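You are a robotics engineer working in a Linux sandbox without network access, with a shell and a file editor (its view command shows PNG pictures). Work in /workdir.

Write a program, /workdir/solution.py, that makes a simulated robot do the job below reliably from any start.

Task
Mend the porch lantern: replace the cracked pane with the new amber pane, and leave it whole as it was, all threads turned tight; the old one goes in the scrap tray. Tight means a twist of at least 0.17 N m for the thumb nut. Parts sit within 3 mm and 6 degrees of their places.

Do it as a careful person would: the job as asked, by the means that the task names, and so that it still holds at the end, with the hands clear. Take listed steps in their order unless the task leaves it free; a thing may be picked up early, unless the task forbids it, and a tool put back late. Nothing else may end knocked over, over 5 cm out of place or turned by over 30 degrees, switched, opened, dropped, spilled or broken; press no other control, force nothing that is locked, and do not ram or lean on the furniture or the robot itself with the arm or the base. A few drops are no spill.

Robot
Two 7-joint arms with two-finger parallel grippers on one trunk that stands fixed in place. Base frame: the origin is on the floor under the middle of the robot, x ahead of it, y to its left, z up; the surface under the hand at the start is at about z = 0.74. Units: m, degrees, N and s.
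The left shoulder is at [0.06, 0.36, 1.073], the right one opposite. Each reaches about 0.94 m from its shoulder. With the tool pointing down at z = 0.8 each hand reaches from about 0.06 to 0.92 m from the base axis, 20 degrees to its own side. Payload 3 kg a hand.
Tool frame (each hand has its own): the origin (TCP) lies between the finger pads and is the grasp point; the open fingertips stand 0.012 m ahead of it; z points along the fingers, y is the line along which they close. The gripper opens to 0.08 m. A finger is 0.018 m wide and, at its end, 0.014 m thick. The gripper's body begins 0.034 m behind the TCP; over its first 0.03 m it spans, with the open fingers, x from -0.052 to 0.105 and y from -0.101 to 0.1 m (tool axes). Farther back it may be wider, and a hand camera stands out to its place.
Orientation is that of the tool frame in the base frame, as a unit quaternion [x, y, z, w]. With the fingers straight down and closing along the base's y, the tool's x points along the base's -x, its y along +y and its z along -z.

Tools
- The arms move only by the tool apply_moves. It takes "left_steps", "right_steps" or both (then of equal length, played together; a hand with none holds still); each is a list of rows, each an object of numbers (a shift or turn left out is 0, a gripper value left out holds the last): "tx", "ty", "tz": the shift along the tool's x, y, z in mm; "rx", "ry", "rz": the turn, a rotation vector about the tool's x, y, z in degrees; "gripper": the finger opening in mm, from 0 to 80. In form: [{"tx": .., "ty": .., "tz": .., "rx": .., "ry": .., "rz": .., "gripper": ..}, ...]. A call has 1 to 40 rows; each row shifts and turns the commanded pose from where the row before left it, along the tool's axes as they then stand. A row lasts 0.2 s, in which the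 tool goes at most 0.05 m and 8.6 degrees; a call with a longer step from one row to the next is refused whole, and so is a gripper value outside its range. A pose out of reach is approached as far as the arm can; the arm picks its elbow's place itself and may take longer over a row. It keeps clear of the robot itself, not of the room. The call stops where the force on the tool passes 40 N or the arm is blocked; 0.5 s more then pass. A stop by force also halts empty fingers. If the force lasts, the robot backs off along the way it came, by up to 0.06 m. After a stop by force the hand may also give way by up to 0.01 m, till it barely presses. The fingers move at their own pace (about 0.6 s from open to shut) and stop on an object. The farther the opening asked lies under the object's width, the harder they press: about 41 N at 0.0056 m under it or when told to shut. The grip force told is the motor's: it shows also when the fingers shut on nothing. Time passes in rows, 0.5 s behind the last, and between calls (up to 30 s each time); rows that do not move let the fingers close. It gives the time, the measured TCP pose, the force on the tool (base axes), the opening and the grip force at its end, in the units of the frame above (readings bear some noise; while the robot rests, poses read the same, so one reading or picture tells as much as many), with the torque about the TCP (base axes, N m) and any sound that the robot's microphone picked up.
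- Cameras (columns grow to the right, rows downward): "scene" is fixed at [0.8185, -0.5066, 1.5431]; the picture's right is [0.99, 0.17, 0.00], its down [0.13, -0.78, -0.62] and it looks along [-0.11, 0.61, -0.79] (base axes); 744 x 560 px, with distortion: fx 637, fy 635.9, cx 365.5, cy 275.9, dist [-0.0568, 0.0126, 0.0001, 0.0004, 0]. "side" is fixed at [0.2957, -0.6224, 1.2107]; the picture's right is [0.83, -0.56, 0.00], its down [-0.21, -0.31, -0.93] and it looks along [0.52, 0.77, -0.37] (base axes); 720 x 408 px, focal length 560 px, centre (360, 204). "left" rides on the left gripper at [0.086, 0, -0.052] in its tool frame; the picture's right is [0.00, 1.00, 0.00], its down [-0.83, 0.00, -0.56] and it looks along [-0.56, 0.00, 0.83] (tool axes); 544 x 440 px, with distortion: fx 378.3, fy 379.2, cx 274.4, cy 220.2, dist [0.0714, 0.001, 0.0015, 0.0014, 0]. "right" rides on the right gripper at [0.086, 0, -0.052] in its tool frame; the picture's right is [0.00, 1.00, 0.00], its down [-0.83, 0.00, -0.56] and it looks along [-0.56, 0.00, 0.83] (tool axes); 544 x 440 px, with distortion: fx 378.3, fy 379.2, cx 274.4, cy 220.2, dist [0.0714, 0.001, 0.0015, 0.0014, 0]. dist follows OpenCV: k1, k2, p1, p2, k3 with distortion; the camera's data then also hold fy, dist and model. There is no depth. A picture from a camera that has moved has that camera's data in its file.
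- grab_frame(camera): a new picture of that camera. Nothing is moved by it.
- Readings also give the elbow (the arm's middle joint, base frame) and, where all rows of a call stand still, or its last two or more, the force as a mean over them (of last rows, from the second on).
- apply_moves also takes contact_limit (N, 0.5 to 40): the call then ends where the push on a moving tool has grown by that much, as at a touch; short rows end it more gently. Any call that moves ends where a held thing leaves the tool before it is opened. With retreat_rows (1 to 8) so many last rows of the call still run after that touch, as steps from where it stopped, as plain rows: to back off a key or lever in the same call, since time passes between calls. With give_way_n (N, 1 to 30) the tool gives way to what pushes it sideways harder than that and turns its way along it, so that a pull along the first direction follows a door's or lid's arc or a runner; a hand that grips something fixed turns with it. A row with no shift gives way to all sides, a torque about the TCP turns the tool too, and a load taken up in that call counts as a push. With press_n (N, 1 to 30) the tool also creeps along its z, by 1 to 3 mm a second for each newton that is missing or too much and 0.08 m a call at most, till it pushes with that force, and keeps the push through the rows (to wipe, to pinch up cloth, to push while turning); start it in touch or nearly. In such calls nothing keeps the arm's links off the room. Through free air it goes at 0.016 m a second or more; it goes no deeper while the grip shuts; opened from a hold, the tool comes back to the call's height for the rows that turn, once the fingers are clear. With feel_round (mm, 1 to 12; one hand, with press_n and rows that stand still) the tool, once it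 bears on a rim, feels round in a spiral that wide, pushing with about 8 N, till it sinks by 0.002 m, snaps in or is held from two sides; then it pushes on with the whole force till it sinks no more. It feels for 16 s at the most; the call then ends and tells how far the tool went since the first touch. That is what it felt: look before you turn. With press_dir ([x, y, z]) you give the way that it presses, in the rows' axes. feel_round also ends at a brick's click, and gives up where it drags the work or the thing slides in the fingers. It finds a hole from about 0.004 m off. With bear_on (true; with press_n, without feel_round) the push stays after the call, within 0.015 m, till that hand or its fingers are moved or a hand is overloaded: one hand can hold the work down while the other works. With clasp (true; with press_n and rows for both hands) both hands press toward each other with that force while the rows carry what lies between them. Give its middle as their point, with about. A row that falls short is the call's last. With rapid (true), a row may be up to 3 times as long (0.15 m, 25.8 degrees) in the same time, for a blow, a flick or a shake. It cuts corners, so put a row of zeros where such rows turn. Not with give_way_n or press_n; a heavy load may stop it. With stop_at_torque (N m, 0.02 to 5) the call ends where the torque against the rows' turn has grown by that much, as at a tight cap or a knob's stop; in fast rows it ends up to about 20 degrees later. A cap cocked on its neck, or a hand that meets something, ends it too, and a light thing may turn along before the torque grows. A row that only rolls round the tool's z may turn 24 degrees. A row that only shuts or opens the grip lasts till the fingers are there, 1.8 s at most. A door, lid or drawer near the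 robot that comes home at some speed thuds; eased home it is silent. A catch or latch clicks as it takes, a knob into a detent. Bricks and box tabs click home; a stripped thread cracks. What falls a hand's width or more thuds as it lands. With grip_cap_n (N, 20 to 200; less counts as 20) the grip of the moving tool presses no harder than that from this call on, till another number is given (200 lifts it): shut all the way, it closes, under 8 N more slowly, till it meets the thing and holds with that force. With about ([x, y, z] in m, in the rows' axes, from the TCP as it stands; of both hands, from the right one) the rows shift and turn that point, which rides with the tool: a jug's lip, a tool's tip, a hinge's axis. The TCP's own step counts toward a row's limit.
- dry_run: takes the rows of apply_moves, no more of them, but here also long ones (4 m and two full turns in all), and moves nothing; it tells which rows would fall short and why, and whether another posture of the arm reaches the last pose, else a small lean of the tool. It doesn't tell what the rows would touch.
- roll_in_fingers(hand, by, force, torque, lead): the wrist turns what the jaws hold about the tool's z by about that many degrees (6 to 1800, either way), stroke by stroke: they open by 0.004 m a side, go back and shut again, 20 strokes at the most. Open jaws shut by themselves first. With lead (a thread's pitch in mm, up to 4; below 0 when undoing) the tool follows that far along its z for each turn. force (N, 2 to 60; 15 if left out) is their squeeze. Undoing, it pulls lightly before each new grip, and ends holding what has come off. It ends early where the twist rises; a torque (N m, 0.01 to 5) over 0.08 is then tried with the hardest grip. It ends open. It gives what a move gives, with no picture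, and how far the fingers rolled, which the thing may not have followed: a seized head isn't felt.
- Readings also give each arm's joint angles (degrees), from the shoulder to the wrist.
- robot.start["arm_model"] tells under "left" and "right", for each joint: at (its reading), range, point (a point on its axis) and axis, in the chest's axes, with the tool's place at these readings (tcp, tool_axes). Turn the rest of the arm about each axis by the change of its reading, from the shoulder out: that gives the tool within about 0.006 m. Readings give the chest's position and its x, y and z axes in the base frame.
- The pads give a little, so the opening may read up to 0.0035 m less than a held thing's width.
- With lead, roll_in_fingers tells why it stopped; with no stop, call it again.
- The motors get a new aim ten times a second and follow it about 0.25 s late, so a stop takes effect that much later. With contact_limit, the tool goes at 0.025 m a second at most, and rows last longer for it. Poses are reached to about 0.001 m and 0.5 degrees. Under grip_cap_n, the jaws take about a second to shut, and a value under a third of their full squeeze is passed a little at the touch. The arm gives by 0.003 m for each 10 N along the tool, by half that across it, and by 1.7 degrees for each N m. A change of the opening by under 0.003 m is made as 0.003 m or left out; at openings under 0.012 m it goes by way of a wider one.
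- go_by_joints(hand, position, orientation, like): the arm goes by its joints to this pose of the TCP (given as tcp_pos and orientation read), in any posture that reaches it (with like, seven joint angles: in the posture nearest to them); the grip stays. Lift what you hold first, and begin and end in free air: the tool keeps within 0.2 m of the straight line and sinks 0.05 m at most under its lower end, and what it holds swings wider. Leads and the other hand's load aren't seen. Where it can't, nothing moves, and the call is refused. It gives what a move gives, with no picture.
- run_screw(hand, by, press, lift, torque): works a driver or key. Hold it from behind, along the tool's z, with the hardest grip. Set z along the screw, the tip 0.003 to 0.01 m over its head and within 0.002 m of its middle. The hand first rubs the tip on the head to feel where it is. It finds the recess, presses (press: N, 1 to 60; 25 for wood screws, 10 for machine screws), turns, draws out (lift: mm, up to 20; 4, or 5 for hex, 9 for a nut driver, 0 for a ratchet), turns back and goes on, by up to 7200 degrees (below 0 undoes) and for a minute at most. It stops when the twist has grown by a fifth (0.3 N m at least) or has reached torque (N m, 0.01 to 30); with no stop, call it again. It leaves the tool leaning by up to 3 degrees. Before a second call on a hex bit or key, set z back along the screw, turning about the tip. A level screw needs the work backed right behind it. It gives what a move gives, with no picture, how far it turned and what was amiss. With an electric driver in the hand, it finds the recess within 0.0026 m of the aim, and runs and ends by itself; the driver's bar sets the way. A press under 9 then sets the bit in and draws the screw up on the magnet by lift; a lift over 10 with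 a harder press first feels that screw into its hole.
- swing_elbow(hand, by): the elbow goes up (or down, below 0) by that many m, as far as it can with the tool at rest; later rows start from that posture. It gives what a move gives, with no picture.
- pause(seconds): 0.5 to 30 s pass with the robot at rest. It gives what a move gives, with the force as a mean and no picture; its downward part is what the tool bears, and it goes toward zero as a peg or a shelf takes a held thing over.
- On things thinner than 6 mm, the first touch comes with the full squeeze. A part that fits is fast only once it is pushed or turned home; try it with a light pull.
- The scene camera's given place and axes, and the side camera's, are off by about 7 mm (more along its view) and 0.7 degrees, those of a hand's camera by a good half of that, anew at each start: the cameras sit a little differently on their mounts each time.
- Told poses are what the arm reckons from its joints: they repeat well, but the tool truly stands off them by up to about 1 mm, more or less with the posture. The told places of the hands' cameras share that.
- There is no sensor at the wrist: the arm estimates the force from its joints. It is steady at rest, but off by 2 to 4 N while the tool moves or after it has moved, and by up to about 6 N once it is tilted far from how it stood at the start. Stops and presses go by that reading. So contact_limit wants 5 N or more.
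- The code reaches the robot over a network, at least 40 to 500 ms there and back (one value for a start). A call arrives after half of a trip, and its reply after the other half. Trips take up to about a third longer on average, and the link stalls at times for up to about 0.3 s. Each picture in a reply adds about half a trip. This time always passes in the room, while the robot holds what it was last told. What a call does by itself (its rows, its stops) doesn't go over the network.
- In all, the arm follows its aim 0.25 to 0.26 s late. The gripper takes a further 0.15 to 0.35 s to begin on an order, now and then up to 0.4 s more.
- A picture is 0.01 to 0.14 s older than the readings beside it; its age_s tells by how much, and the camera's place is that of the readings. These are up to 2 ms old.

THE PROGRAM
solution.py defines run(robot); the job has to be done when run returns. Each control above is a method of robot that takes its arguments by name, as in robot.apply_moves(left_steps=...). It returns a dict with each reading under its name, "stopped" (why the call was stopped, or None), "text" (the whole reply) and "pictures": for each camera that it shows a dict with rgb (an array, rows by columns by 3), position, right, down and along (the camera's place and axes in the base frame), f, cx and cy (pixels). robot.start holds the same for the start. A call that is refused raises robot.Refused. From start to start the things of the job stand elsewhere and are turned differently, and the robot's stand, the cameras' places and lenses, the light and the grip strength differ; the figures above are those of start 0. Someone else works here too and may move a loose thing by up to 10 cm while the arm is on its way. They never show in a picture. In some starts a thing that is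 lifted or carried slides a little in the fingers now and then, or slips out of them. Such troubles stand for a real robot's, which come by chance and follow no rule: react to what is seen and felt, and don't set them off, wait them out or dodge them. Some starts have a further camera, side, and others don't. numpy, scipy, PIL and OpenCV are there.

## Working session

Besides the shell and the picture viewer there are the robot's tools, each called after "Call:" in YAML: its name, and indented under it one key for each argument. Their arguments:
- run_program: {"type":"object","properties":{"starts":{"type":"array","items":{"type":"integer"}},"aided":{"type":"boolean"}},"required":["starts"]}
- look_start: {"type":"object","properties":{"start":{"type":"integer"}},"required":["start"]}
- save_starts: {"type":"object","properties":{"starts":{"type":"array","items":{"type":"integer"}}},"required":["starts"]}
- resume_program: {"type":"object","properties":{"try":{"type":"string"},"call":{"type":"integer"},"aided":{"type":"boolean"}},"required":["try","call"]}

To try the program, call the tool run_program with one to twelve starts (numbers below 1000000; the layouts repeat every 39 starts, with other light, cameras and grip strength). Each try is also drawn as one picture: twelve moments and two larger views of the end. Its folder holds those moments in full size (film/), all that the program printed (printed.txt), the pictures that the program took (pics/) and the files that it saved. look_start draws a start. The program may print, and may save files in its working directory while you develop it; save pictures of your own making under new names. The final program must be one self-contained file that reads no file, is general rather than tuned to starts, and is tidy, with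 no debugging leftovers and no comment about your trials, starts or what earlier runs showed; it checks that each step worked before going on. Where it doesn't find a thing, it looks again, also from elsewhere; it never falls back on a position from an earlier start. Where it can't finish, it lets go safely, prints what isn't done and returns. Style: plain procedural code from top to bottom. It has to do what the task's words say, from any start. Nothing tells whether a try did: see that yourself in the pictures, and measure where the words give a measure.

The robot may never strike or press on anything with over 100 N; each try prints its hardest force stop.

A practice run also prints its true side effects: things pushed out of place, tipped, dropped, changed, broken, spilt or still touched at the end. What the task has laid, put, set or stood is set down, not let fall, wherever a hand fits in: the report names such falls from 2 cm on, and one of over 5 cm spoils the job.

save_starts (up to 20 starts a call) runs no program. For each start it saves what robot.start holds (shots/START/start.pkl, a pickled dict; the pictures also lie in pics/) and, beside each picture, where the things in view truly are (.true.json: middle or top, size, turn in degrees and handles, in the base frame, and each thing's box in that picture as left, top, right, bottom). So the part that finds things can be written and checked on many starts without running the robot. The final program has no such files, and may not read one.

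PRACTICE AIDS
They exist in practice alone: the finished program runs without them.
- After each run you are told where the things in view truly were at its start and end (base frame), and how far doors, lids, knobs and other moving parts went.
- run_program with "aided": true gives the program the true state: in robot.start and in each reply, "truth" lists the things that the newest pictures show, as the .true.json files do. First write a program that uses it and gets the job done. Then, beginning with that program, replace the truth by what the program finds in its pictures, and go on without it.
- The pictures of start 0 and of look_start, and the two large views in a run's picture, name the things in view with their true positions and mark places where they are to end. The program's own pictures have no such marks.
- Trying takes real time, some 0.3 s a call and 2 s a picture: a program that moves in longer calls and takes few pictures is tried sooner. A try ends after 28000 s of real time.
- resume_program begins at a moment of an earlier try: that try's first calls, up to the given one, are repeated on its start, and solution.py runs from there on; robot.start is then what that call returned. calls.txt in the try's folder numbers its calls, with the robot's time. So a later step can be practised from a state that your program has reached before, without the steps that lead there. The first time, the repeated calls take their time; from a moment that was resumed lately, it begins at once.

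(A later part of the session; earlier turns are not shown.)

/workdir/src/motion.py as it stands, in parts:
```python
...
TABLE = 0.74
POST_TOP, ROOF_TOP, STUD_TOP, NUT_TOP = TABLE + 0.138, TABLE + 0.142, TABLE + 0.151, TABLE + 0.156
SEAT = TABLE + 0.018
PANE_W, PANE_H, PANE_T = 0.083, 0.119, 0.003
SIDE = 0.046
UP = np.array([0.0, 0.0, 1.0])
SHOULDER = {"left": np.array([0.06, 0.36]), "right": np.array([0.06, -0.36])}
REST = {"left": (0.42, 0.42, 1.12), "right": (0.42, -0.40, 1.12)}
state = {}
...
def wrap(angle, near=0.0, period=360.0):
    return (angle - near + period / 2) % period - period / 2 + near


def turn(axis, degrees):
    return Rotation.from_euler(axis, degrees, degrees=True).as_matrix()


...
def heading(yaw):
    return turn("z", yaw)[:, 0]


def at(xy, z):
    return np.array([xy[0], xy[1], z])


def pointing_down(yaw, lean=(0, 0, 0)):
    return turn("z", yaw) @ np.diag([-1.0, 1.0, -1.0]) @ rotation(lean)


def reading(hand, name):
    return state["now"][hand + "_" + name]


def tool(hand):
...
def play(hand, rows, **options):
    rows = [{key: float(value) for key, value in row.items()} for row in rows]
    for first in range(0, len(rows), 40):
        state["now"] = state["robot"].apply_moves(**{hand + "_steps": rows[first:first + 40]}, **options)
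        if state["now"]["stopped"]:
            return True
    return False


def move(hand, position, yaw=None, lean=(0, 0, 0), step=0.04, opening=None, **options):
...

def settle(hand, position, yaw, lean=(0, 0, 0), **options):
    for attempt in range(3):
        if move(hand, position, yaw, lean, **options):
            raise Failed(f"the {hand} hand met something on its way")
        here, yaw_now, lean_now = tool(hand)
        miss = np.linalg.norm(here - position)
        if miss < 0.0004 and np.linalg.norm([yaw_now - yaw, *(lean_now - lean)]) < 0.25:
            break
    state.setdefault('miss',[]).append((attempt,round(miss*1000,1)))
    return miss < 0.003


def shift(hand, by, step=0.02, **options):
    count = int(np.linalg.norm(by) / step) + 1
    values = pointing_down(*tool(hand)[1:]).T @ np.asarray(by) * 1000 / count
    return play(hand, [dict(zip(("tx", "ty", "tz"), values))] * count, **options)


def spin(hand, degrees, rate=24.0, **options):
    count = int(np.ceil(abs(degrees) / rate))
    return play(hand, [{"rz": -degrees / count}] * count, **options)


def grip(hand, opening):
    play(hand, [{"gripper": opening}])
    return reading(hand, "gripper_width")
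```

```bash
cd /workdir; python - <<'E'
s=open('src/motion.py').read()
a=s.index('def settle'); b=s.index('def shift')
s=s[:a]+'''def settle(hand, position, yaw, lean=(0, 0, 0), within=0.0007, **options):
    if move(hand, position, yaw, lean, **options):
        return False
    for attempt in range(8):
        here, yaw_now, lean_now = tool(hand)
        miss = np.linalg.norm(here - position)
        if miss < within and np.linalg.norm([yaw_now - yaw, *(lean_now - lean)]) < 0.45:
            break
        move(hand, here + 0.6 * (position - here), yaw_now + 0.6 * (yaw - yaw_now), lean_now + 0.6 * (lean - lean_now))
    state.setdefault('miss',[]).append(attempt)
    return miss < 0.003


'''+s[b:]
s=s.replace('''        if state["now"]["stopped"]:
''','''        if state["now"]["stopped"]:
            print('   STOP', state["now"]["clock"], state["now"]["stopped"][:110])
''')
open('src/motion.py','w').write(s)
E
cat > dev/aidlib.py <<'E'

import pickle
def snap(c,name):
    r=state['robot'].grab_frame(camera=c); state['n']=state.get('n',0)+1
    pickle.dump({**state['now'],**r},open(f"{state['n']:03d}_{name}.pkl",'wb'))
    return r
def truth(r,name): return [t for t in r.get('truth',[]) if t['name']==name and 'centre' in t]
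def near(r,name,p):
    ts=truth(r,name)
    return min(ts,key=lambda t:np.linalg.norm(np.array(t['centre'])[:len(p)]-p)) if ts else None
def say(tag,h,*ts):
    p,y,l=tool(h)
    print(f"{tag} t{state['now']['clock']:.0f} p{np.round(p,4).tolist()} y{y:.0f} Fz{reading(h,'wrist_force')[2]} w{reading(h,'gripper_width')}",*[f"| {t['name'].split()[-1]} d{np.round((np.array(t['centre'])-p)*1000,1).tolist()} y{t['yaw']:.0f} t{t['tilt']}" if t else '| none' for t in ts], [l for l in state['now']['text'].split('\n') if 'sound' in l] or '')
def view(h,xy,z,yaw,height,name,angle=28,opening=None):
    p=at(xy,z+height-0.052)-heading(yaw)*(height*np.tan(np.radians(angle))-0.086)
    move(h,p,yaw,opening=opening); return snap(h,name)
def rise(h,z): return shift(h,(0,0,z-tool(h)[0][2]),step=0.03)
def carry_lantern(h,L,W):
    for k in range(4):
        r=view(h,L,ROOF_TOP,0,0.17,'lantern',opening=64); t=truth(r,'lantern roof')[0]; L=np.array(t['centre']); y=wrap(t['yaw'],0,90)
        settle(h,at(L,0.95),y); move(h,at(L,0.916),contact_limit=10); grip(h,0)
        s=shift(h,(0,0,0.008),step=0.004); say('lifted',h,near(snap(h,'carry'),'lantern roof',L))
        s=s or move(h,at(W,0.922),0,step=0.02); say('carried',h,near(snap(h,'carry'),'lantern roof',L))
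        shift(h,(0,0,-0.007),step=0.003); L=tool(h)[0]; grip(h,64); rise(h,1.0)
        if not s: break
def nut_off(h,N,park):
    r=view(h,N,NUT_TOP,-90,0.12,'nut',opening=34); N=np.array(near(r,'thumb nut',N)['centre'])
    settle(h,at(N,0.915),-230); z=0.9005
    move(h,at(N,z),-230,contact_limit=10)
    grip(h,0); shift(h,(0,0,-0.010),step=0.004); spin(h,48,rate=4); say('loose',h); shift(h,(0,0,0.010)); grip(h,34); settle(h,at(N,z),-230)
    for k in range(10):
        play(h,[{'gripper':0}]+[{'rz':-24}]*12+[{'gripper':34}]+[{'rz':24}]*12*(k<9)+[{'tz':-0.35}])
    settle(h,at(N,0.9035),58); grip(h,0)
    shift(h,(0,0,0.016),step=0.004); r=snap(h,'nutheld'); say('nut up',h,near(r,'thumb nut',N),near(r,'lantern roof',N))
    rise(h,0.95); move(h,at(park,0.95),0,step=0.03); move(h,at(park,0.775),0,step=0.03); say('nut over',h,near(snap(h,'nutheld'),'thumb nut',park))
    move(h,at(park,0.748),0,contact_limit=8); say('nut down',h); grip(h,40); rise(h,0.98)
def feel(h,mm,n=10):
    state['now']=state['robot'].apply_moves(**{h+'_steps':[{}]*3},press_n=n,feel_round=mm)
    print('   FEEL',[l for l in state['now']['text'].split('\n') if not l.startswith(('left','right','chest','clock'))])
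E
cat > dev/aid2.py <<'E'
def run(robot):
    state['robot']=robot; state['now']=robot.start
    move('right',(0.52,-0.28,1.15),0); snap('right','survey')
    move('left',(0.55,0.12,1.15),0); r=snap('left','survey'); L=np.array(truth(r,'lantern roof')[0]['centre'])
    move('left',(0.42,0.42,1.2),-90); snap('left','floor'); snap('scene','scene')
    W=np.array([L[0]-0.22,np.clip(L[1]-0.03,-0.05,0.07)])
    c=min(SHOULDER,key=lambda h:np.linalg.norm(SHOULDER[h]-L[:2]))
    move('right',REST['right'],0)
    for y in (-50,0,50): view(c,L,ROOF_TOP,y,0.22,'cal',angle=32)
    carry_lantern(c,L,W)
    move('left',REST['left'],0)
    for y in (-30,30,90,140): view('right',W,ROOF_TOP,y,0.2,'cal')
    move('right',REST['right'],0)
    h='left'
    for y in (30,-30,-90,-150): r=view(h,W,ROOF_TOP,y,0.2,'cal')
    parks=[W+(-0.06,-0.2),W+(0.02,-0.2)]; roofpark=W+(-0.03,0.25)
    nuts=[np.array(t['centre']) for t in truth(r,'thumb nut')]
    for N,P in zip(nuts,parks): nut_off(h,N,P)
    r=view(h,W,ROOF_TOP,0,0.17,'roof',opening=64); R=np.array(truth(r,'lantern roof')[0]['centre']); y=truth(r,'lantern roof')[0]['yaw']+90
    settle(h,at(R,0.95),y); move(h,at(R,0.916),contact_limit=10); grip(h,0)
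    shift(h,(0,0,0.02),step=0.005); say('roof up',h,near(snap(h,'roofheld'),'lantern roof',R))
    rise(h,0.96); move(h,at(roofpark,0.96),0,step=0.03); move(h,at(roofpark,0.81),0,step=0.03); say('roof over',h,near(snap(h,'roofheld'),'lantern roof',R))
    move(h,at(roofpark,0.77),0,contact_limit=8); say('roof down',h); grip(h,64); rise(h,1.0); move(h,REST[h],0)
    h='right'
    r=view(h,(L[0]+0.03,L[1]-0.22),0.765,0,0.3,'tray',angle=30); T=np.array(truth(r,'scrap tray')[0]['centre']); ty=wrap(truth(r,'scrap tray')[0]['yaw']+90,0,180)
    view(h,W,POST_TOP,0,0.2,'open')
    r=view(h,W-(SIDE,0),POST_TOP,90,0.15,'old',opening=24); t=truth(r,'cracked pane')[0]; P=np.array(t['centre']); y=wrap(t['yaw'],90,180)
    settle(h,at(P,0.90),y); move(h,at(P,0.860),y,contact_limit=10); grip(h,0); say('old gripped',h,near(snap(h,'oldheld'),'cracked pane',P))
    s=shift(h,(0,0,0.145),step=0.008); r=snap(h,'oldheld'); say('old out',h,near(r,'cracked pane',P),near(r,'lantern frame',P))
    lean=np.array([15.,0,0]); d=heading(ty); yaw=ty+90
    if (pointing_down(yaw,lean)[:,2]@d)<0: lean=-lean
    ax=pointing_down(yaw,lean)[:,2]; foot=at(T,0.744)+d*0.068
    move(h,at(T,1.0),yaw,step=0.03); r=snap(h,'oldheld'); t=near(r,'cracked pane',P); say('old over',h,t,near(r,'scrap tray',P))
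    ext=tool(h)[0][2]-t['foot_top_z'][0]
    settle(h,foot-ext*ax+0.03*UP,yaw,lean,step=0.03); snap(h,'oldheld')
    move(h,foot-ext*ax-0.005*UP,yaw,lean,contact_limit=8); say('old touch',h)
    p=tool(h)[0]; n=d*np.cos(np.radians(15))+UP*np.sin(np.radians(15))
    def top(phi): return foot+PANE_H*(-d*np.sin(np.radians(phi))+UP*np.cos(np.radians(phi)))
    grip(h,70); say('old open',h,near(snap(h,'lay'),'cracked pane',P))
    for phi in (40,50,60,70,78):
        move(h,top(phi)+0.035*n+0.006*ax,yaw,lean,step=0.006); r=snap(h,'lay'); say(f'lay {phi}',h,near(r,'cracked pane',P))
    shift(h,-d*0.008,step=0.002); say('off',h,near(snap(h,'lay'),'cracked pane',P)); rise(h,0.95)
    r=view(h,T,0.765,0,0.25,'traydone'); say('laid',h,near(r,'cracked pane',P),near(r,'scrap tray',P)); move(h,REST[h],0)
    h='left'
    r=view(h,(L[0],L[1]+0.16),0.8,0,0.35,'stand',angle=30,opening=30); t=[t for t in truth(r,'amber pane') if 0.8<t['centre'][2]<0.812][0]; P=np.array(t['centre']); y=wrap(t['yaw'],0,180)
    r=view(h,P,0.867,y,0.14,'new',angle=34); t=near(r,'amber pane',P); P=np.array(t['centre']); y=wrap(t['yaw'],0,180)
    lean=np.array([-3.,0,0]); up=-pointing_down(y,lean)[:,2]
    ok=settle(h,P+up*0.08,y,lean); snap(h,'new'); move(h,P+up*0.0425,y,lean,contact_limit=10); grip(h,0); say(f'new gripped {ok}',h,near(snap(h,'newheld'),'amber pane',P))
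    shift(h,up*0.04,step=0.008); r=snap(h,'newheld'); say('new up',h,near(r,'amber pane',P),near(r,'pane stand',P))
    move(h,at(P-(0.03,0,0),1.02),y,step=0.03); move(h,at(W-(0.12,0),1.02),-90,step=0.03); r=snap(h,'newheld'); t=near(r,'amber pane',tool(h)[0]); say('new over',h,t)
    ext=tool(h)[0][2]-t['foot_top_z'][0]
    move(h,at(W-(SIDE,0),0.90+ext),-90); r=snap(h,'slot'); F=truth(r,'lantern frame')[0]; fy=F['yaw']; S=np.array(F['centre'])+SIDE*heading(fy-90)
    t=near(r,'amber pane',tool(h)[0]); off=np.array(t['centre'])-tool(h)[0]; off[0]=0; say('slot',h,t,F)
    for dx,dy,dyaw in ((1.5,0,0),(-2,0,0),(0,-2,0),(1.5,-1.5,0),(0,0,2),(0,0,0)):
        F=truth(snap(h,'slot'),'lantern frame')[0]; fy=F['yaw']; S=np.array(F['centre'])+SIDE*heading(fy-90)
        G=S-off+np.array([dx,dy,0])*0.001
        settle(h,at(G,0.895+ext),fy+dyaw); 
        s=move(h,at(G,0.866+ext),fy+dyaw,contact_limit=8); say(f'try {dx} {dy} {dyaw} {s}',h)
        if s: feel(h,4); r=snap(h,'felt'); say('felt',h,near(r,'amber pane',tool(h)[0]),near(r,'lantern frame',P))
        if (dx,dy,dyaw)!=(0,0,0): shift(h,(0,0,0.90+ext-tool(h)[0][2]),step=0.008)
    snap(h,'in'); s=shift(h,(0,0,SEAT+ext-tool(h)[0][2]-0.002),contact_limit=10); r=snap(h,'in'); say(f'in {s}',h,near(r,'amber pane',tool(h)[0]),near(r,'lantern frame',P))
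    grip(h,24); rise(h,0.98); r=view(h,W,POST_TOP,0,0.2,'glazed',opening=64)
    for k in range(3):
        r=view(h,roofpark,TABLE,0,0.17,'roofpark',opening=64); t=truth(r,'lantern roof')[0]; R=np.array(t['centre']); y=wrap(t['yaw']+90,0,180)
        settle(h,at(R,0.812),y); move(h,at(R,0.778),y,contact_limit=10); grip(h,0); s=rise(h,0.96); say('roof held',h,near(snap(h,'roofheld'),'lantern roof',R))
        if not s: break
    move(h,at(W,0.96),0,step=0.03); r=snap(h,'roofheld'); t=truth(r,'lantern roof')[0]; F=(truth(r,'lantern frame') or [F])[0]; say('roof over',h,t,F)
    off=np.array(t['centre'])-tool(h)[0]; y=F['yaw']-t['yaw']
    for dx,dy in ((1.5,0),(0,-2),(-2.5,0),(0,0)):
        G=np.array(F['centre'])-off+np.array([dx,dy,0])*0.001
        settle(h,at(G,0.935),y); snap(h,'roofon')
        s=move(h,at(G,0.905),y,contact_limit=8); r=snap(h,'roofon'); say(f'roof try {dx} {dy}',h,near(r,'lantern roof',R),near(r,'lantern frame',R))
        if tool(h)[0][2]+off[2]>0.909: feel(h,4);  r=snap(h,'roofon'); say('felt',h,near(r,'lantern roof',R),near(r,'lantern frame',R))
        if dx or dy: shift(h,(0,0,0.935-tool(h)[0][2]),step=0.005)
    grip(h,64); rise(h,0.98)
    for k,P in enumerate(parks):
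        r=view(h,W,ROOF_TOP,0,0.17,'studs',opening=44); F=(truth(r,'lantern frame') or truth(r,'lantern roof'))[0]; say('roof',h,F)
        S=np.array(F['centre'])+turn('z',F['yaw'])@np.array([SIDE,SIDE,0])*(1,-1)[k]
        view(h,S,STUD_TOP,0,0.11,'stud'); rise(h,0.98); move(h,at(P,0.98),0)
        for j in range(3):
            r=view(h,P,TABLE+0.014,0,0.12,'nutpark',opening=44); N=np.array(near(r,'thumb nut',P)['centre'])
            settle(h,at(N,0.775),0); move(h,at(N,0.755),0,contact_limit=10); grip(h,0); say('nut gripped',h,near(snap(h,'nutheld'),'thumb nut',N))
            s=rise(h,0.95); r=snap(h,'nutheld'); t=near(r,'thumb nut',tool(h)[0]); say('nut held',h,t)
            if not s: break
        move(h,at(S,0.95),0,step=0.03)
        for dx in (2.5,1.5,0):
            G=S+(dx/1000,0,0); settle(h,at(G,0.915),58); snap(h,'nutover')
            move(h,at(G,0.897),58,contact_limit=8); say(f'nut on stud {dx}',h,near(snap(h,'nuton'),'thumb nut',S))
        z=tool(h)[0][2]
        for j in range(14):
            s=play(h,[{'tz':3}]+[{'rz':24}]*12,stop_at_torque=0.2)
            if s or j%3==0: say(f'stroke {s}',h,near(snap(h,'screw'),'thumb nut',S))
            grip(h,34); z=max(z-0.0008,0.9015); p,y,_=tool(h); spin(h,58-y); move(h,at(S,z),58); grip(h,0)
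            if s: break
        for j in range(2):
            shift(h,(0,0,-0.009),step=0.005); s=spin(h,-90,rate=3,stop_at_torque=0.3); r=snap(h,'tight'); say(f'tight {s}',h,near(r,'thumb nut',S),near(r,'lantern roof',S))
            grip(h,34); move(h,at(S,z),58); grip(h,0) if j==0 else 0
        rise(h,0.98)
    if c!='left': move('left',REST['left'],0)
    carry_lantern(c,W,L); r=view(c,L,ROOF_TOP,0,0.22,'end'); move(c,REST[c],0)
    print(state['miss'], state['now']['clock'])
E
cat src/motion.py dev/aidlib.py dev/aid2.py > solution.py
```

```text
(no output)
```

Call:
run_program:
  starts: [2,3,6]
  aided: true

```text
start 2: the program ran to its end; ended at 707 s after 509 calls; force stops 1, the hardest at 40 N; side effects: scrap tray was pushed out of place; picture: runs/014_start2/film.png
truly, at the start (base frame, m): amber pane middle [0.672, 0.105, 0.807], turned 5.0 degrees; amber pane middle [0.778, -0.101, 0.817], turned 0.0 degrees; amber pane middle [0.778, -0.009, 0.817], turned -180.0 degrees; lantern roof middle [0.778, -0.055, 0.905], turned -90.0 degrees; thumb nut middle [0.732, -0.009, 0.889], turned -90.0 degrees; thumb nut middle [0.824, -0.101, 0.889], turned -90.0 degrees; cracked pane middle [0.732, -0.055, 0.817], turned -90.0 degrees; scrap tray top [0.808, -0.29, 0.744], turned -90.0 degrees; pane stand middle [0.672, 0.108, 0.755], turned 5.0 degrees; scrap tray middle [0.808, -0.29, 0.752], turned -90.0 degrees
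truly, at the end (base frame, m): amber pane middle [0.497, 0.002, 0.741], turned 31.0 degrees; amber pane middle [0.732, -0.055, 0.817], turned -89.0 degrees; amber pane middle [0.779, -0.101, 0.817], turned 1.0 degrees; lantern roof middle [0.779, -0.055, 0.905], turned 91.0 degrees; thumb nut middle [0.625, -0.215, 0.747], turned 30.0 degrees; thumb nut middle [0.565, -0.277, 0.747], turned -125.0 degrees; cracked pane middle [0.825, -0.054, 0.817], turned 90.0 degrees; scrap tray top [0.842, -0.373, 0.744], turned -78.0 degrees; star knob middle [0.67, 0.445, 0.752], turned 90.0 degrees
9499] y-0 Fz-2.1 w0.0217 | nut d[0.5, 0.2, -7.9] y-68 t0 
nut on stud 2.5 t488 p[0.6102, -0.2269, 0.9455] y6 Fz-0.8 w0.0217 | nut d[-0.2, -0.1, -7.5] y-61 t0 
nut on stud 1.5 t496 p[0.6193, -0.2205, 0.9409] y11 Fz-0.5 w0.0217 | nut d[-0.3, -0.5, -7.9] y-57 t1 
nut on stud 0 t504 p[0.6264, -0.2143, 0.9385] y15 Fz-0.1 w0.0217 | nut d[-0.4, 0.3, -7.5] y-52 t1 
stroke False t508 p[0.6263, -0.214, 0.9348] y-262 Fz0.0 w0.0217 | nut d[-0.3, 0.0, -7.8] y31 t1 
stroke False t540 p[0.63, -0.2123, 0.9266] y-230 Fz-1.6 w0.0 | nut d[-5.0, -2.7, -179.6] y30 t0 
   STOP 558.6 stopped in row 9 (left hand): the torque grew by the amount asked; the commanded pose is now the measured one
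stroke True t559 p[0.6319, -0.2115, 0.9184] y-102 Fz-0.5 w0.0 | nut d[-6.9, -3.5, -171.4] y30 t0 
tight False t572 p[0.6324, -0.2107, 0.9094] y-32 Fz-0.8 w0.0 | nut d[-7.4, -4.3, -162.4] y30 t0 | roof d[195.6, -19.3, -4.4] y124 t0 
tight False t582 p[0.6342, -0.2102, 0.9009] y-120 Fz-0.2 w0.0 | nut d[-9.2, -4.8, -153.9] y30 t0 | roof d[193.8, -19.8, 4.1] y124 t0 
roof t590 p[0.5542, -0.0498, 0.9992] y0 Fz-1.1 w0.0441 | frame d[273.8, -179.2, -184.2] y124 t0 
nut gripped t601 p[0.5765, -0.2484, 0.7543] y0 Fz-0.9 w0.0224 | nut d[0.5, -0.6, -7.3] y-57 t0 
nut held t603 p[0.5769, -0.2472, 0.9506] y-0 Fz-0.8 w0.0224 | nut d[1.1, -0.8, -7.6] y-57 t0 
nut on stud 2.5 t612 p[0.596, -0.2393, 0.9472] y3 Fz-1.8 w0.0224 | nut d[29.0, 24.3, -200.2] y30 t0 
nut on stud 1.5 t620 p[0.6052, -0.2326, 0.9441] y6 Fz0.9 w0.0224 | nut d[19.8, 17.6, -197.1] y30 t0 
nut on stud 0 t628 p[0.6136, -0.2261, 0.9416] y8 Fz-0.7 w0.0224 | nut d[11.4, 11.1, -194.6] y30 t0 
stroke False t633 p[0.6129, -0.2257, 0.9383] y-265 Fz-0.7 w0.0224 | nut d[12.1, 10.7, -191.3] y30 t0 
   STOP 653.5 stopped in row 4 (left hand): the torque grew by the amount asked; the commanded pose is now the measured one
stroke True t654 p[0.615, -0.2255, 0.9323] y15 Fz0.0 w0.0 | nut d[10.0, 10.5, -185.3] y30 t0 
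tight False t666 p[0.6173, -0.2244, 0.9242] y-32 Fz-1.3 w0.0 | nut d[7.7, 9.4, -177.2] y30 t0 | roof d[210.7, -5.6, -19.2] y124 t0 
tight False t676 p[0.6188, -0.224, 0.9149] y-121 Fz-1.1 w0.0 | nut d[6.2, 9.0, -167.9] y30 t0 | roof d[209.2, -6.0, -9.9] y124 t0 
lifted t697 p[0.8277, -0.2298, 0.9239] y34 Fz-2.1 w0.0327 | roof d[0.3, -0.2, -10.9] y124 t0 
carried t699 p[0.7785, -0.0554, 0.9224] y-0 Fz-1.4 w0.0327 | roof d[0.5, 0.4, -10.4] y90 t1 
[0, 0, 2, 0, 4, 1, 0, 7, 6, 2, 7, 7, 7, 7, 7, 7, 7, 0, 0, 1, 1, 0, 7, 7, 7, 2, 7, 7, 7, 2] 707.1

start 3: the program ran to its end; ended at 703 s after 400 calls; force stops 2, the hardest at 40 N; side effects: none; picture: runs/014_start3/film.png
truly, at the start (base frame, m): amber pane middle [0.722, 0.175, 0.807], turned 35.0 degrees; amber pane middle [0.678, -0.001, 0.817], turned 0.0 degrees; amber pane middle [0.678, 0.091, 0.817], turned -180.0 degrees; lantern roof middle [0.678, 0.045, 0.905], turned -90.0 degrees; thumb nut middle [0.632, 0.091, 0.889], turned -90.0 degrees; thumb nut middle [0.724, -0.001, 0.889], turned -90.0 degrees; cracked pane middle [0.632, 0.045, 0.817], turned -90.0 degrees; scrap tray top [0.708, -0.19, 0.744], turned -90.0 degrees; lantern frame middle [0.678, 0.045, 0.815], turned -90.0 degrees; pane stand middle [0.72, 0.178, 0.755], turned 35.0 degrees; pine blank middle [0.698, 0.333, 0.749], turned 0.0 degrees; aluminum fence middle [0.698, 0.417, 0.766], turned 0.0 degrees; stop peg middle [0.658, 0.468, 0.767], turned -90.0 degrees; scrap tray middle [0.708, -0.19, 0.752], turned -90.0 degrees; peg holder middle [0.698, 0.44, 0.75], turned -90.0 degrees
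truly, at the end (base frame, m): amber pane middle [0.313, -0.015, 0.741], turned 77.0 degrees; amber pane middle [0.679, -0.001, 0.817], turned 1.0 degrees; amber pane middle [0.678, 0.091, 0.817], turned -179.0 degrees; lantern roof middle [0.678, 0.045, 0.905], turned -89.0 degrees; thumb nut middle [0.725, 0.0, 0.893], turned -38.0 degrees; thumb nut middle [0.631, 0.09, 0.893], turned 70.0 degrees; cracked pane middle [0.725, -0.191, 0.745], turned -90.0 degrees; scrap tray top [0.708, -0.19, 0.744], turned -90.0 degrees; aluminum fence middle [0.698, 0.417, 0.766], turned 0.0 degrees
.901] y-68 Fz0.7 w0.0229 | nut d[0.7, 0.8, -8.0] y28 t0 
tight False t599 p[0.5272, -0.0304, 0.9007] y-33 Fz15.1 w0.0216 | nut d[-0.2, 1.4, -7.7] y-55 t0 | roof d[-57.2, 32.4, 4.3] y-74 t0 
   STOP 607.4 stopped in row 3 (left hand): the torque grew by the amount asked; the commanded pose is now the measured one
tight True t607 p[0.5272, -0.0273, 0.8937] y54 Fz0.9 w0.0 | nut d[-11.2, -17.7, -0.7] y-27 t0 | roof d[-66.2, 17.3, 11.3] y-78 t0 
roof t613 p[0.454, 0.0143, 0.9993] y0 Fz0.1 w0.044 | frame d[7.0, -24.3, -184.3] y-78 t0 
nut gripped t623 p[0.4788, -0.1853, 0.7547] y0 Fz-0.4 w0.0229 | nut d[0.2, 0.3, -7.7] y-47 t0 
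nut held t625 p[0.4785, -0.1843, 0.9494] y0 Fz-0.4 w0.0229 | nut d[0.5, 0.3, -7.4] y-47 t0 
   STOP 632.0 stopped in row 1 (left hand): the force on the tool changed by as much as was asked; the commanded pose now li
nut on stud 2.5 t632 p[0.4091, 0.0256, 0.9055] y58 Fz0.6 w0.0229 | nut d[0.9, 0.4, -7.5] y10 t0 
   STOP 634.5 stopped in row 1 (left hand): the force on the tool changed by as much as was asked; the commanded pose now li
nut on stud 1.5 t634 p[0.4079, 0.0258, 0.9054] y58 Fz0.7 w0.0229 | nut d[0.1, 0.2, -7.4] y10 t1 
   STOP 637.2 stopped in row 1 (left hand): the force on the tool changed by as much as was asked; the commanded pose now li
nut on stud 0 t637 p[0.4059, 0.0251, 0.9023] y58 Fz0.9 w0.0229 | nut d[0.1, -0.1, -7.3] y10 t0 
stroke False t641 p[0.4055, 0.025, 0.9015] y-230 Fz6.5 w0.0229 | nut d[0.5, 0.0, -7.5] y82 t0 
   STOP 650.6 stopped in row 11 (left hand): the torque grew by the amount asked; the commanded pose is now the measured one
stroke True t651 p[0.4057, 0.0243, 0.9013] y-135 Fz1.2 w0.0216 | nut d[1.3, 0.7, -7.3] y-112 t0 
   STOP 657.7 stopped in row 2 (left hand): the force on the tool passed its limit at 40 N (the readings are from after the 
tight False t664 p[0.4069, 0.0251, 0.9004] y-33 Fz1.0 w0.0216 | nut d[0.1, 0.9, -7.4] y171 t0 | roof d[54.1, -35.1, 4.6] y-78 t0 
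tight False t678 p[0.4079, 0.0248, 0.9001] y-32 Fz17.3 w0.0216 | nut d[0.1, 0.2, -7.1] y81 t0 | roof d[55.1, -35.8, 4.9] y-79 t0 
   STOP 680.5 stopped in row 3 (left hand): the force on the tool passed its limit at 40 N (the readings are from after the 
lifted t691 p[0.4627, -0.0107, 0.9216] y11 Fz-6.8 w0.033 | roof d[-0.7, -0.3, -10.6] y-79 t0 
carried t694 p[0.6788, 0.0455, 0.9247] y0 Fz-6.9 w0.033 | roof d[-0.8, 0.5, -10.7] y-89 t1 
[1, 1, 1, 0, 1, 1, 1, 2, 2, 2, 0, 0, 1, 0, 1, 2, 3, 1, 2, 1, 2, 2, 0, 1, 1, 0, 0, 1, 0, 0, 2] 702.5

start 6: the program ran to its end; ended at 772 s after 452 calls; force stops 0; side effects: none; picture: runs/014_start6/film.png
truly, at the start (base frame, m): amber pane middle [0.831, 0.262, 0.807], turned 2.0 degrees; amber pane middle [0.778, 0.049, 0.817], turned 0.0 degrees; amber pane middle [0.778, 0.141, 0.817], turned -180.0 degrees; lantern roof middle [0.778, 0.095, 0.905], turned -90.0 degrees; thumb nut middle [0.732, 0.141, 0.889], turned -90.0 degrees; thumb nut middle [0.824, 0.049, 0.889], turned -90.0 degrees; cracked pane middle [0.732, 0.095, 0.817], turned -90.0 degrees; scrap tray top [0.808, -0.14, 0.744], turned -90.0 degrees; pine blank middle [0.798, 0.383, 0.749], turned 0.0 degrees; aluminum fence middle [0.798, 0.467, 0.766], turned 0.0 degrees; pane stand middle [0.831, 0.265, 0.755], turned 2.0 degrees; stop peg middle [0.758, 0.518, 0.767], turned -90.0 degrees; lantern frame middle [0.778, 0.095, 0.815], turned -90.0 degrees; peg holder middle [0.798, 0.49, 0.75], turned -90.0 degrees; star knob middle [0.67, 0.595, 0.752], turned 90.0 degrees; scrap tray middle [0.808, -0.14, 0.752], turned -90.0 degrees
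truly, at the end (base frame, m): amber pane middle [0.418, -0.021, 0.741], turned 59.0 degrees; amber pane middle [0.779, 0.049, 0.817], turned 1.0 degrees; lantern roof middle [0.779, 0.095, 0.905], turned -90.0 degrees; thumb nut middle [0.609, 0.008, 0.747], turned 47.0 degrees; thumb nut middle [0.732, 0.141, 0.889], turned 54.0 degrees; cracked pane middle [0.825, -0.138, 0.745], turned -90.0 degrees; scrap tray top [0.808, -0.14, 0.744], turned -90.0 degrees
): the torque grew by the amount asked; the commanded pose is now the measured one
stroke True t598 p[0.6096, 0.0076, 0.8982] y-231 Fz0.5 w0.0 | nut d[-0.6, 0.4, -151.2] y47 t0 
tight False t612 p[0.6094, 0.0069, 0.8926] y-33 Fz-1.6 w0.0 | nut d[-0.4, 1.1, -145.6] y47 t0 | roof d[-48.4, 104.1, 18.4] y-87 t7 
tight False t626 p[0.6098, 0.0073, 0.8925] y-32 Fz0.6 w0.0 | nut d[-0.8, 0.7, -145.5] y47 t0 | roof d[-48.8, 103.7, 18.5] y-87 t7 
roof t634 p[0.5537, 0.0655, 1.0002] y0 Fz0.2 w0.0442 | frame d[-1.7, 34.5, -185.2] y-97 t0 
nut gripped t645 p[0.5796, -0.1669, 0.7544] y-0 Fz0.9 w0.0218 | nut d[-0.6, -0.1, -7.4] y112 t179 
nut held t648 p[0.5787, -0.1661, 0.9492] y-0 Fz-0.8 w0.0218 | nut d[0.3, 0.1, -7.2] y112 t179 
   STOP 655.0 stopped in row 1 (left hand): the force on the tool changed by as much as was asked; the commanded pose now li
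nut on stud 2.5 t655 p[0.5143, 0.1512, 0.9051] y58 Fz0.8 w0.0218 | nut d[-0.3, -0.2, -7.1] y170 t179 
   STOP 658.3 stopped in row 1 (left hand): the force on the tool changed by as much as was asked; the commanded pose now li
nut on stud 1.5 t658 p[0.5133, 0.1506, 0.9037] y58 Fz1.3 w0.0218 | nut d[-0.3, 0.4, -6.7] y170 t179 
   STOP 660.9 stopped in row 1 (left hand): the force on the tool changed by as much as was asked; the commanded pose now li
nut on stud 0 t661 p[0.5123, 0.1513, 0.9036] y58 Fz1.2 w0.0218 | nut d[-0.3, -0.3, -7.6] y170 t179 
stroke False t665 p[0.5119, 0.1515, 0.9001] y-230 Fz-1.1 w0.0218 | nut d[0.1, -0.5, -7.1] y-118 t179 
stroke False t697 p[0.5119, 0.1512, 0.8994] y-231 Fz3.5 w0.0211 | nut d[0.1, -0.2, -10.4] y152 t180 
   STOP 716.0 stopped in row 6 (left hand): the torque grew by the amount asked; the commanded pose is now the measured one
stroke True t716 p[0.5128, 0.1508, 0.9013] y-33 Fz0.8 w0.0211 | nut d[0.2, 0.2, -12.3] y170 t180 
tight False t734 p[0.5131, 0.1507, 0.8991] y-33 Fz15.7 w0.0214 | nut d[0.9, -0.7, -10.1] y81 t180 | roof d[39.9, -50.7, 5.9] y-98 t0 
   STOP 747.9 stopped in row 19 (left hand): the torque grew by the amount asked; the commanded pose is now the measured one
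tight True t748 p[0.5127, 0.1527, 0.8941] y4 Fz2.6 w0.0 | nut d[17.3, 19.3, -5.1] y100 t180 | roof d[67.3, -21.7, 10.9] y-84 t0 
lifted t761 p[0.5819, 0.1327, 0.9239] y5 Fz-3.5 w0.033 | roof d[0.1, 0.3, -11.9] y-85 t0 
carried t764 p[0.779, 0.0949, 0.923] y0 Fz-1.7 w0.033 | roof d[0.0, 0.1, -12.0] y-90 t0 
[0, 1, 0, 1, 1, 0, 6, 3, 0, 2, 1, 7, 0, 1, 4, 0, 2, 0, 3, 0, 0, 0, 5, 1, 1, 0, 0, 1, 1, 1, 0, 0] 771.5
```

```bash
cd /workdir; cat runs/014_start2/printed.txt | cut -c1-330
```

```text
lifted t25 p[0.7783, -0.0546, 0.9249] y0 Fz-7.0 w0.0327 | roof d[-0.3, -0.4, -10.9] y-90 t0 
carried t28 p[0.5575, -0.0495, 0.9205] y-0 Fz-7.1 w0.0327 | roof d[-0.5, -0.5, -10.5] y-90 t0 
loose t72 p[0.5125, -0.0046, 0.8982] y-182 Fz18.1 w0.0228 
nut up t147 p[0.5116, -0.0035, 0.9201] y58 Fz-1.8 w0.0217 | nut d[-0.6, -0.5, -8.1] y-9 t0 | roof d[46.4, -46.5, -15.1] y-90 t0 
nut over t152 p[0.4971, -0.251, 0.7745] y0 Fz0.4 w0.0217 | nut d[-0.1, 0.0, -8.5] y-67 t0 
   STOP 154.1 stopped in row 1 (left hand): the force on the tool changed by as much as was asked; the commanded pose now li
nut down t154 p[0.4971, -0.25, 0.7556] y-0 Fz0.6 w0.0217 
loose t175 p[0.6059, -0.0956, 0.9002] y-182 Fz16.1 w0.0228 
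nut up t248 p[0.6049, -0.0949, 0.9195] y58 Fz-2.3 w0.0224 | nut d[0.1, -0.1, -8.5] y2 t1 | roof d[63.1, -8.1, -14.5] y128 t0 
nut over t253 p[0.5786, -0.2494, 0.7756] y-0 Fz-1.3 w0.0224 | nut d[-0.6, -0.6, -8.6] y-56 t1 
   STOP 255.3 stopped in row 1 (left hand): the force on the tool changed by as much as was asked; the commanded pose now li
nut down t255 p[0.5776, -0.2492, 0.7557] y-0 Fz0.4 w0.0224 
roof up t276 p[0.6114, -0.0817, 0.9865] y112 Fz0.2 w0.0 | roof d[56.6, -21.3, -81.5] y128 t0 
roof over t282 p[0.5284, 0.2012, 0.8099] y0 Fz0.0 w0.0 | roof d[139.6, -304.2, 95.1] y128 t0 
roof down t284 p[0.5281, 0.2002, 0.77] y-0 Fz1.0 w0.0 
   STOP 301.1 stopped in row 6 (right hand): the force on the tool passed its limit at 40 N (the readings are from after the
   STOP 302.2 stopped in row 1 (right hand): the force on the tool changed by as much as was asked; the commanded pose now l
old gripped t304 p[0.6801, -0.071, 0.9088] y123 Fz0.0 w0.0 | pane d[35.9, -6.0, -91.8] y127 t0 
old out t308 p[0.6808, -0.0712, 1.0542] y123 Fz-0.7 w0.0 | pane d[35.2, -5.8, -237.2] y127 t0 | frame d[-1.8, -32.8, -239.2] y127 t0 
old over t311 p[0.8085, -0.2886, 0.9991] y90 Fz0.3 w0.0 | pane d[-92.5, 211.6, -182.1] y127 t0 | tray d[-0.5, -1.4, -247.1] y-90 t0 
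old touch t320 p[0.8131, -0.2894, 0.9723] y90 Fz-0.8 w0.0 
old open t322 p[0.8135, -0.2894, 0.9722] y90 Fz-1.0 w0.0695 | pane d[-97.5, 212.4, -155.2] y127 t0 
lay 40 t327 p[0.8357, -0.2896, 0.8379] y90 Fz-0.1 w0.0695 | pane d[-119.7, 212.6, -20.9] y127 t0 
lay 50 t328 p[0.82, -0.2903, 0.8233] y90 Fz0.5 w0.0695 | pane d[-104.0, 213.3, -6.3] y127 t0 
lay 60 t330 p[0.8084, -0.2893, 0.8072] y90 Fz1.8 w0.0695 | pane d[-92.4, 212.3, 9.8] y127 t0 
lay 70 t331 p[0.7991, -0.2897, 0.7872] y90 Fz0.0 w0.0695 | pane d[-83.1, 212.7, 29.8] y127 t0 
lay 78 t332 p[0.795, -0.2894, 0.7719] y90 Fz1.0 w0.0695 | pane d[-79.0, 212.4, 45.1] y127 t0 
off t334 p[0.7879, -0.2907, 0.7725] y90 Fz0.1 w0.0695 | pane d[-71.9, 213.7, 44.5] y127 t0 
laid t339 p[0.7614, -0.2894, 0.9632] y-0 Fz0.0 w0.0695 | pane d[-45.4, 212.4, -146.2] y127 t0 | tray d[46.6, -0.6, -211.2] y-90 t0 
new gripped True t354 p[0.6723, 0.102, 0.8495] y5 Fz0.3 w0.0027 | pane d[-0.3, 2.0, -42.5] y5 t3 
new up t356 p[0.6727, 0.0999, 0.8897] y5 Fz-1.3 w0.0027 | pane d[0.3, 1.1, -42.7] y5 t3 | stand d[-0.7, 6.1, -134.7] y5 t0 
new over t361 p[0.4378, -0.0499, 1.0202] y-90 Fz-0.6 w0.0027 | pane d[-0.8, -1.1, -42.2] y-90 t1 
slot t362 p[0.5115, -0.0509, 1.003] y-90 Fz-0.2 w0.0027 | pane d[-0.5, -1.1, -42.0] y-90 t0 | frame d[167.5, -53.1, -188.0] y127 t0 
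try 1.5 0 0 False t375 p[0.6969, -0.0736, 0.9983] y105 Fz2.7 w0.0023 
try -2 0 0 False t383 p[0.6967, -0.0732, 1.001] y106 Fz-1.5 w0.0023 
try 0 -2 0 False t392 p[0.6963, -0.0729, 1.0021] y106 Fz-1.4 w0.0027 
try 1.5 -1.5 0 False t400 p[0.6964, -0.0729, 1.0021] y106 Fz-1.3 w0.0027 
try 0 0 2 False t409 p[0.6964, -0.0729, 1.0021] y106 Fz-1.5 w0.0027 
try 0 0 0 False t417 p[0.6964, -0.0729, 1.0021] y106 Fz-1.4 w0.0027 
   STOP 418.6 stopped in row 2 (left hand): the force on the tool changed by as much as was asked; the commanded pose now li
in True t419 p[0.6953, -0.0737, 0.9968] y106 Fz3.4 w0.0023 | pane d[-1.3, -0.3, -42.8] y106 t1 | frame d[27.7, -32.3, -181.8] y131 t0 
roof held t442 p[0.7186, -0.1017, 0.9426] y41 Fz-0.1 w0.0 | roof d[109.4, -128.3, -37.6] y124 t0 
roof over t444 p[0.5573, -0.0492, 0.9609] y-0 Fz-0.1 w0.0 | roof d[270.7, -180.8, -55.9] y124 t0 | frame d[270.7, -179.8, -145.9] y124 t0 
roof try 1.5 0 t447 p[0.558, -0.0482, 0.9043] y0 Fz-1.3 w0.0 | roof d[270.0, -181.8, 0.7] y124 t0 | frame d[270.0, -180.8, -89.3] y124 t0 
roof try 0 -2 t451 p[0.5569, -0.05, 0.9044] y0 Fz-0.3 w0.0 | roof d[271.1, -180.0, 0.6] y124 t0 | frame d[271.1, -179.0, -89.4] y124 t0 
roof try -2.5 0 t457 p[0.5556, -0.0478, 0.9047] y0 Fz0.0 w0.0 | roof d[272.4, -182.2, 0.3] y124 t0 | frame d[272.4, -181.2, -89.7] y124 t0 
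roof try 0 0 t462 p[0.5583, -0.0485, 0.9049] y-0 Fz0.3 w0.0 | roof d[269.7, -181.5, 0.1] y124 t0 | frame d[269.7, -180.5, -89.9] y124 t0 
roof t466 p[0.5538, -0.0504, 1.0001] y0 Fz-0.8 w0.0445 | frame d[274.2, -178.6, -185.1] y124 t0 
nut gripped t476 p[0.4973, -0.2499, 0.7547] y-0 Fz0.6 w0.0217 | nut d[-0.3, -0.1, -7.7] y-68 t0 
nut held t479 p[0.4965, -0.2492, 0.9499] y-0 Fz-2.1 w0.0217 | nut d[0.5, 0.2, -7.9] y-68 t0 
nut on stud 2.5 t488 p[0.6102, -0.2269, 0.9455] y6 Fz-0.8 w0.0217 | nut d[-0.2, -0.1, -7.5] y-61 t0 
nut on stud 1.5 t496 p[0.6193, -0.2205, 0.9409] y11 Fz-0.5 w0.0217 | nut d[-0.3, -0.5, -7.9] y-57 t1 
nut on stud 0 t504 p[0.6264, -0.2143, 0.9385] y15 Fz-0.1 w0.0217 | nut d[-0.4, 0.3, -7.5] y-52 t1 
stroke False t508 p[0.6263, -0.214, 0.9348] y-262 Fz0.0 w0.0217 | nut d[-0.3, 0.0, -7.8] y31 t1 
stroke False t540 p[0.63, -0.2123, 0.9266] y-230 Fz-1.6 w0.0 | nut d[-5.0, -2.7, -179.6] y30 t0 
   STOP 558.6 stopped in row 9 (left hand): the torque grew by the amount asked; the commanded pose is now the measured one
stroke True t559 p[0.6319, -0.2115, 0.9184] y-102 Fz-0.5 w0.0 | nut d[-6.9, -3.5, -171.4] y30 t0 
tight False t572 p[0.6324, -0.2107, 0.9094] y-32 Fz-0.8 w0.0 | nut d[-7.4, -4.3, -162.4] y30 t0 | roof d[195.6, -19.3, -4.4] y124 t0 
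tight False t582 p[0.6342, -0.2102, 0.9009] y-120 Fz-0.2 w0.0 | nut d[-9.2, -4.8, -153.9] y30 t0 | roof d[193.8, -19.8, 4.1] y124 t0 
roof t590 p[0.5542, -0.0498, 0.9992] y0 Fz-1.1 w0.0441 | frame d[273.8, -179.2, -184.2] y124 t0 
nut gripped t601 p[0.5765, -0.2484, 0.7543] y0 Fz-0.9 w0.0224 | nut d[0.5, -0.6, -7.3] y-57 t0 
nut held t603 p[0.5769, -0.2472, 0.9506] y-0 Fz-0.8 w0.0224 | nut d[1.1, -0.8, -7.6] y-57 t0 
nut on stud 2.5 t612 p[0.596, -0.2393, 0.9472] y3 Fz-1.8 w0.0224 | nut d[29.0, 24.3, -200.2] y30 t0 
nut on stud 1.5 t620 p[0.6052, -0.2326, 0.9441] y6 Fz0.9 w0.0224 | nut d[19.8, 17.6, -197.1] y30 t0 
nut on stud 0 t628 p[0.6136, -0.2261, 0.9416] y8 Fz-0.7 w0.0224 | nut d[11.4, 11.1, -194.6] y30 t0 
stroke False t633 p[0.6129, -0.2257, 0.9383] y-265 Fz-0.7 w0.0224 | nut d[12.1, 10.7, -191.3] y30 t0 
   STOP 653.5 stopped in row 4 (left hand): the torque grew by the amount asked; the commanded pose is now the measured one
stroke True t654 p[0.615, -0.2255, 0.9323] y15 Fz0.0 w0.0 | nut d[10.0, 10.5, -185.3] y30 t0 
tight False t666 p[0.6173, -0.2244, 0.9242] y-32 Fz-1.3 w0.0 | nut d[7.7, 9.4, -177.2] y30 t0 | roof d[210.7, -5.6, -19.2] y124 t0 
tight False t676 p[0.6188, -0.224, 0.9149] y-121 Fz-1.1 w0.0 | nut d[6.2, 9.0, -167.9] y30 t0 | roof d[209.2, -6.0, -9.9] y124 t0 
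lifted t697 p[0.8277, -0.2298, 0.9239] y34 Fz-2.1 w0.0327 | roof d[0.3, -0.2, -10.9] y124 t0 
carried t699 p[0.7785, -0.0554, 0.9224] y-0 Fz-1.4 w0.0327 | roof d[0.5, 0.4, -10.4] y90 t1 
[0, 0, 2, 0, 4, 1, 0, 7, 6, 2, 7, 7, 7, 7, 7, 7, 7, 0, 0, 1, 1, 0, 7, 7, 7, 2, 7, 7, 7, 2] 707.1
```

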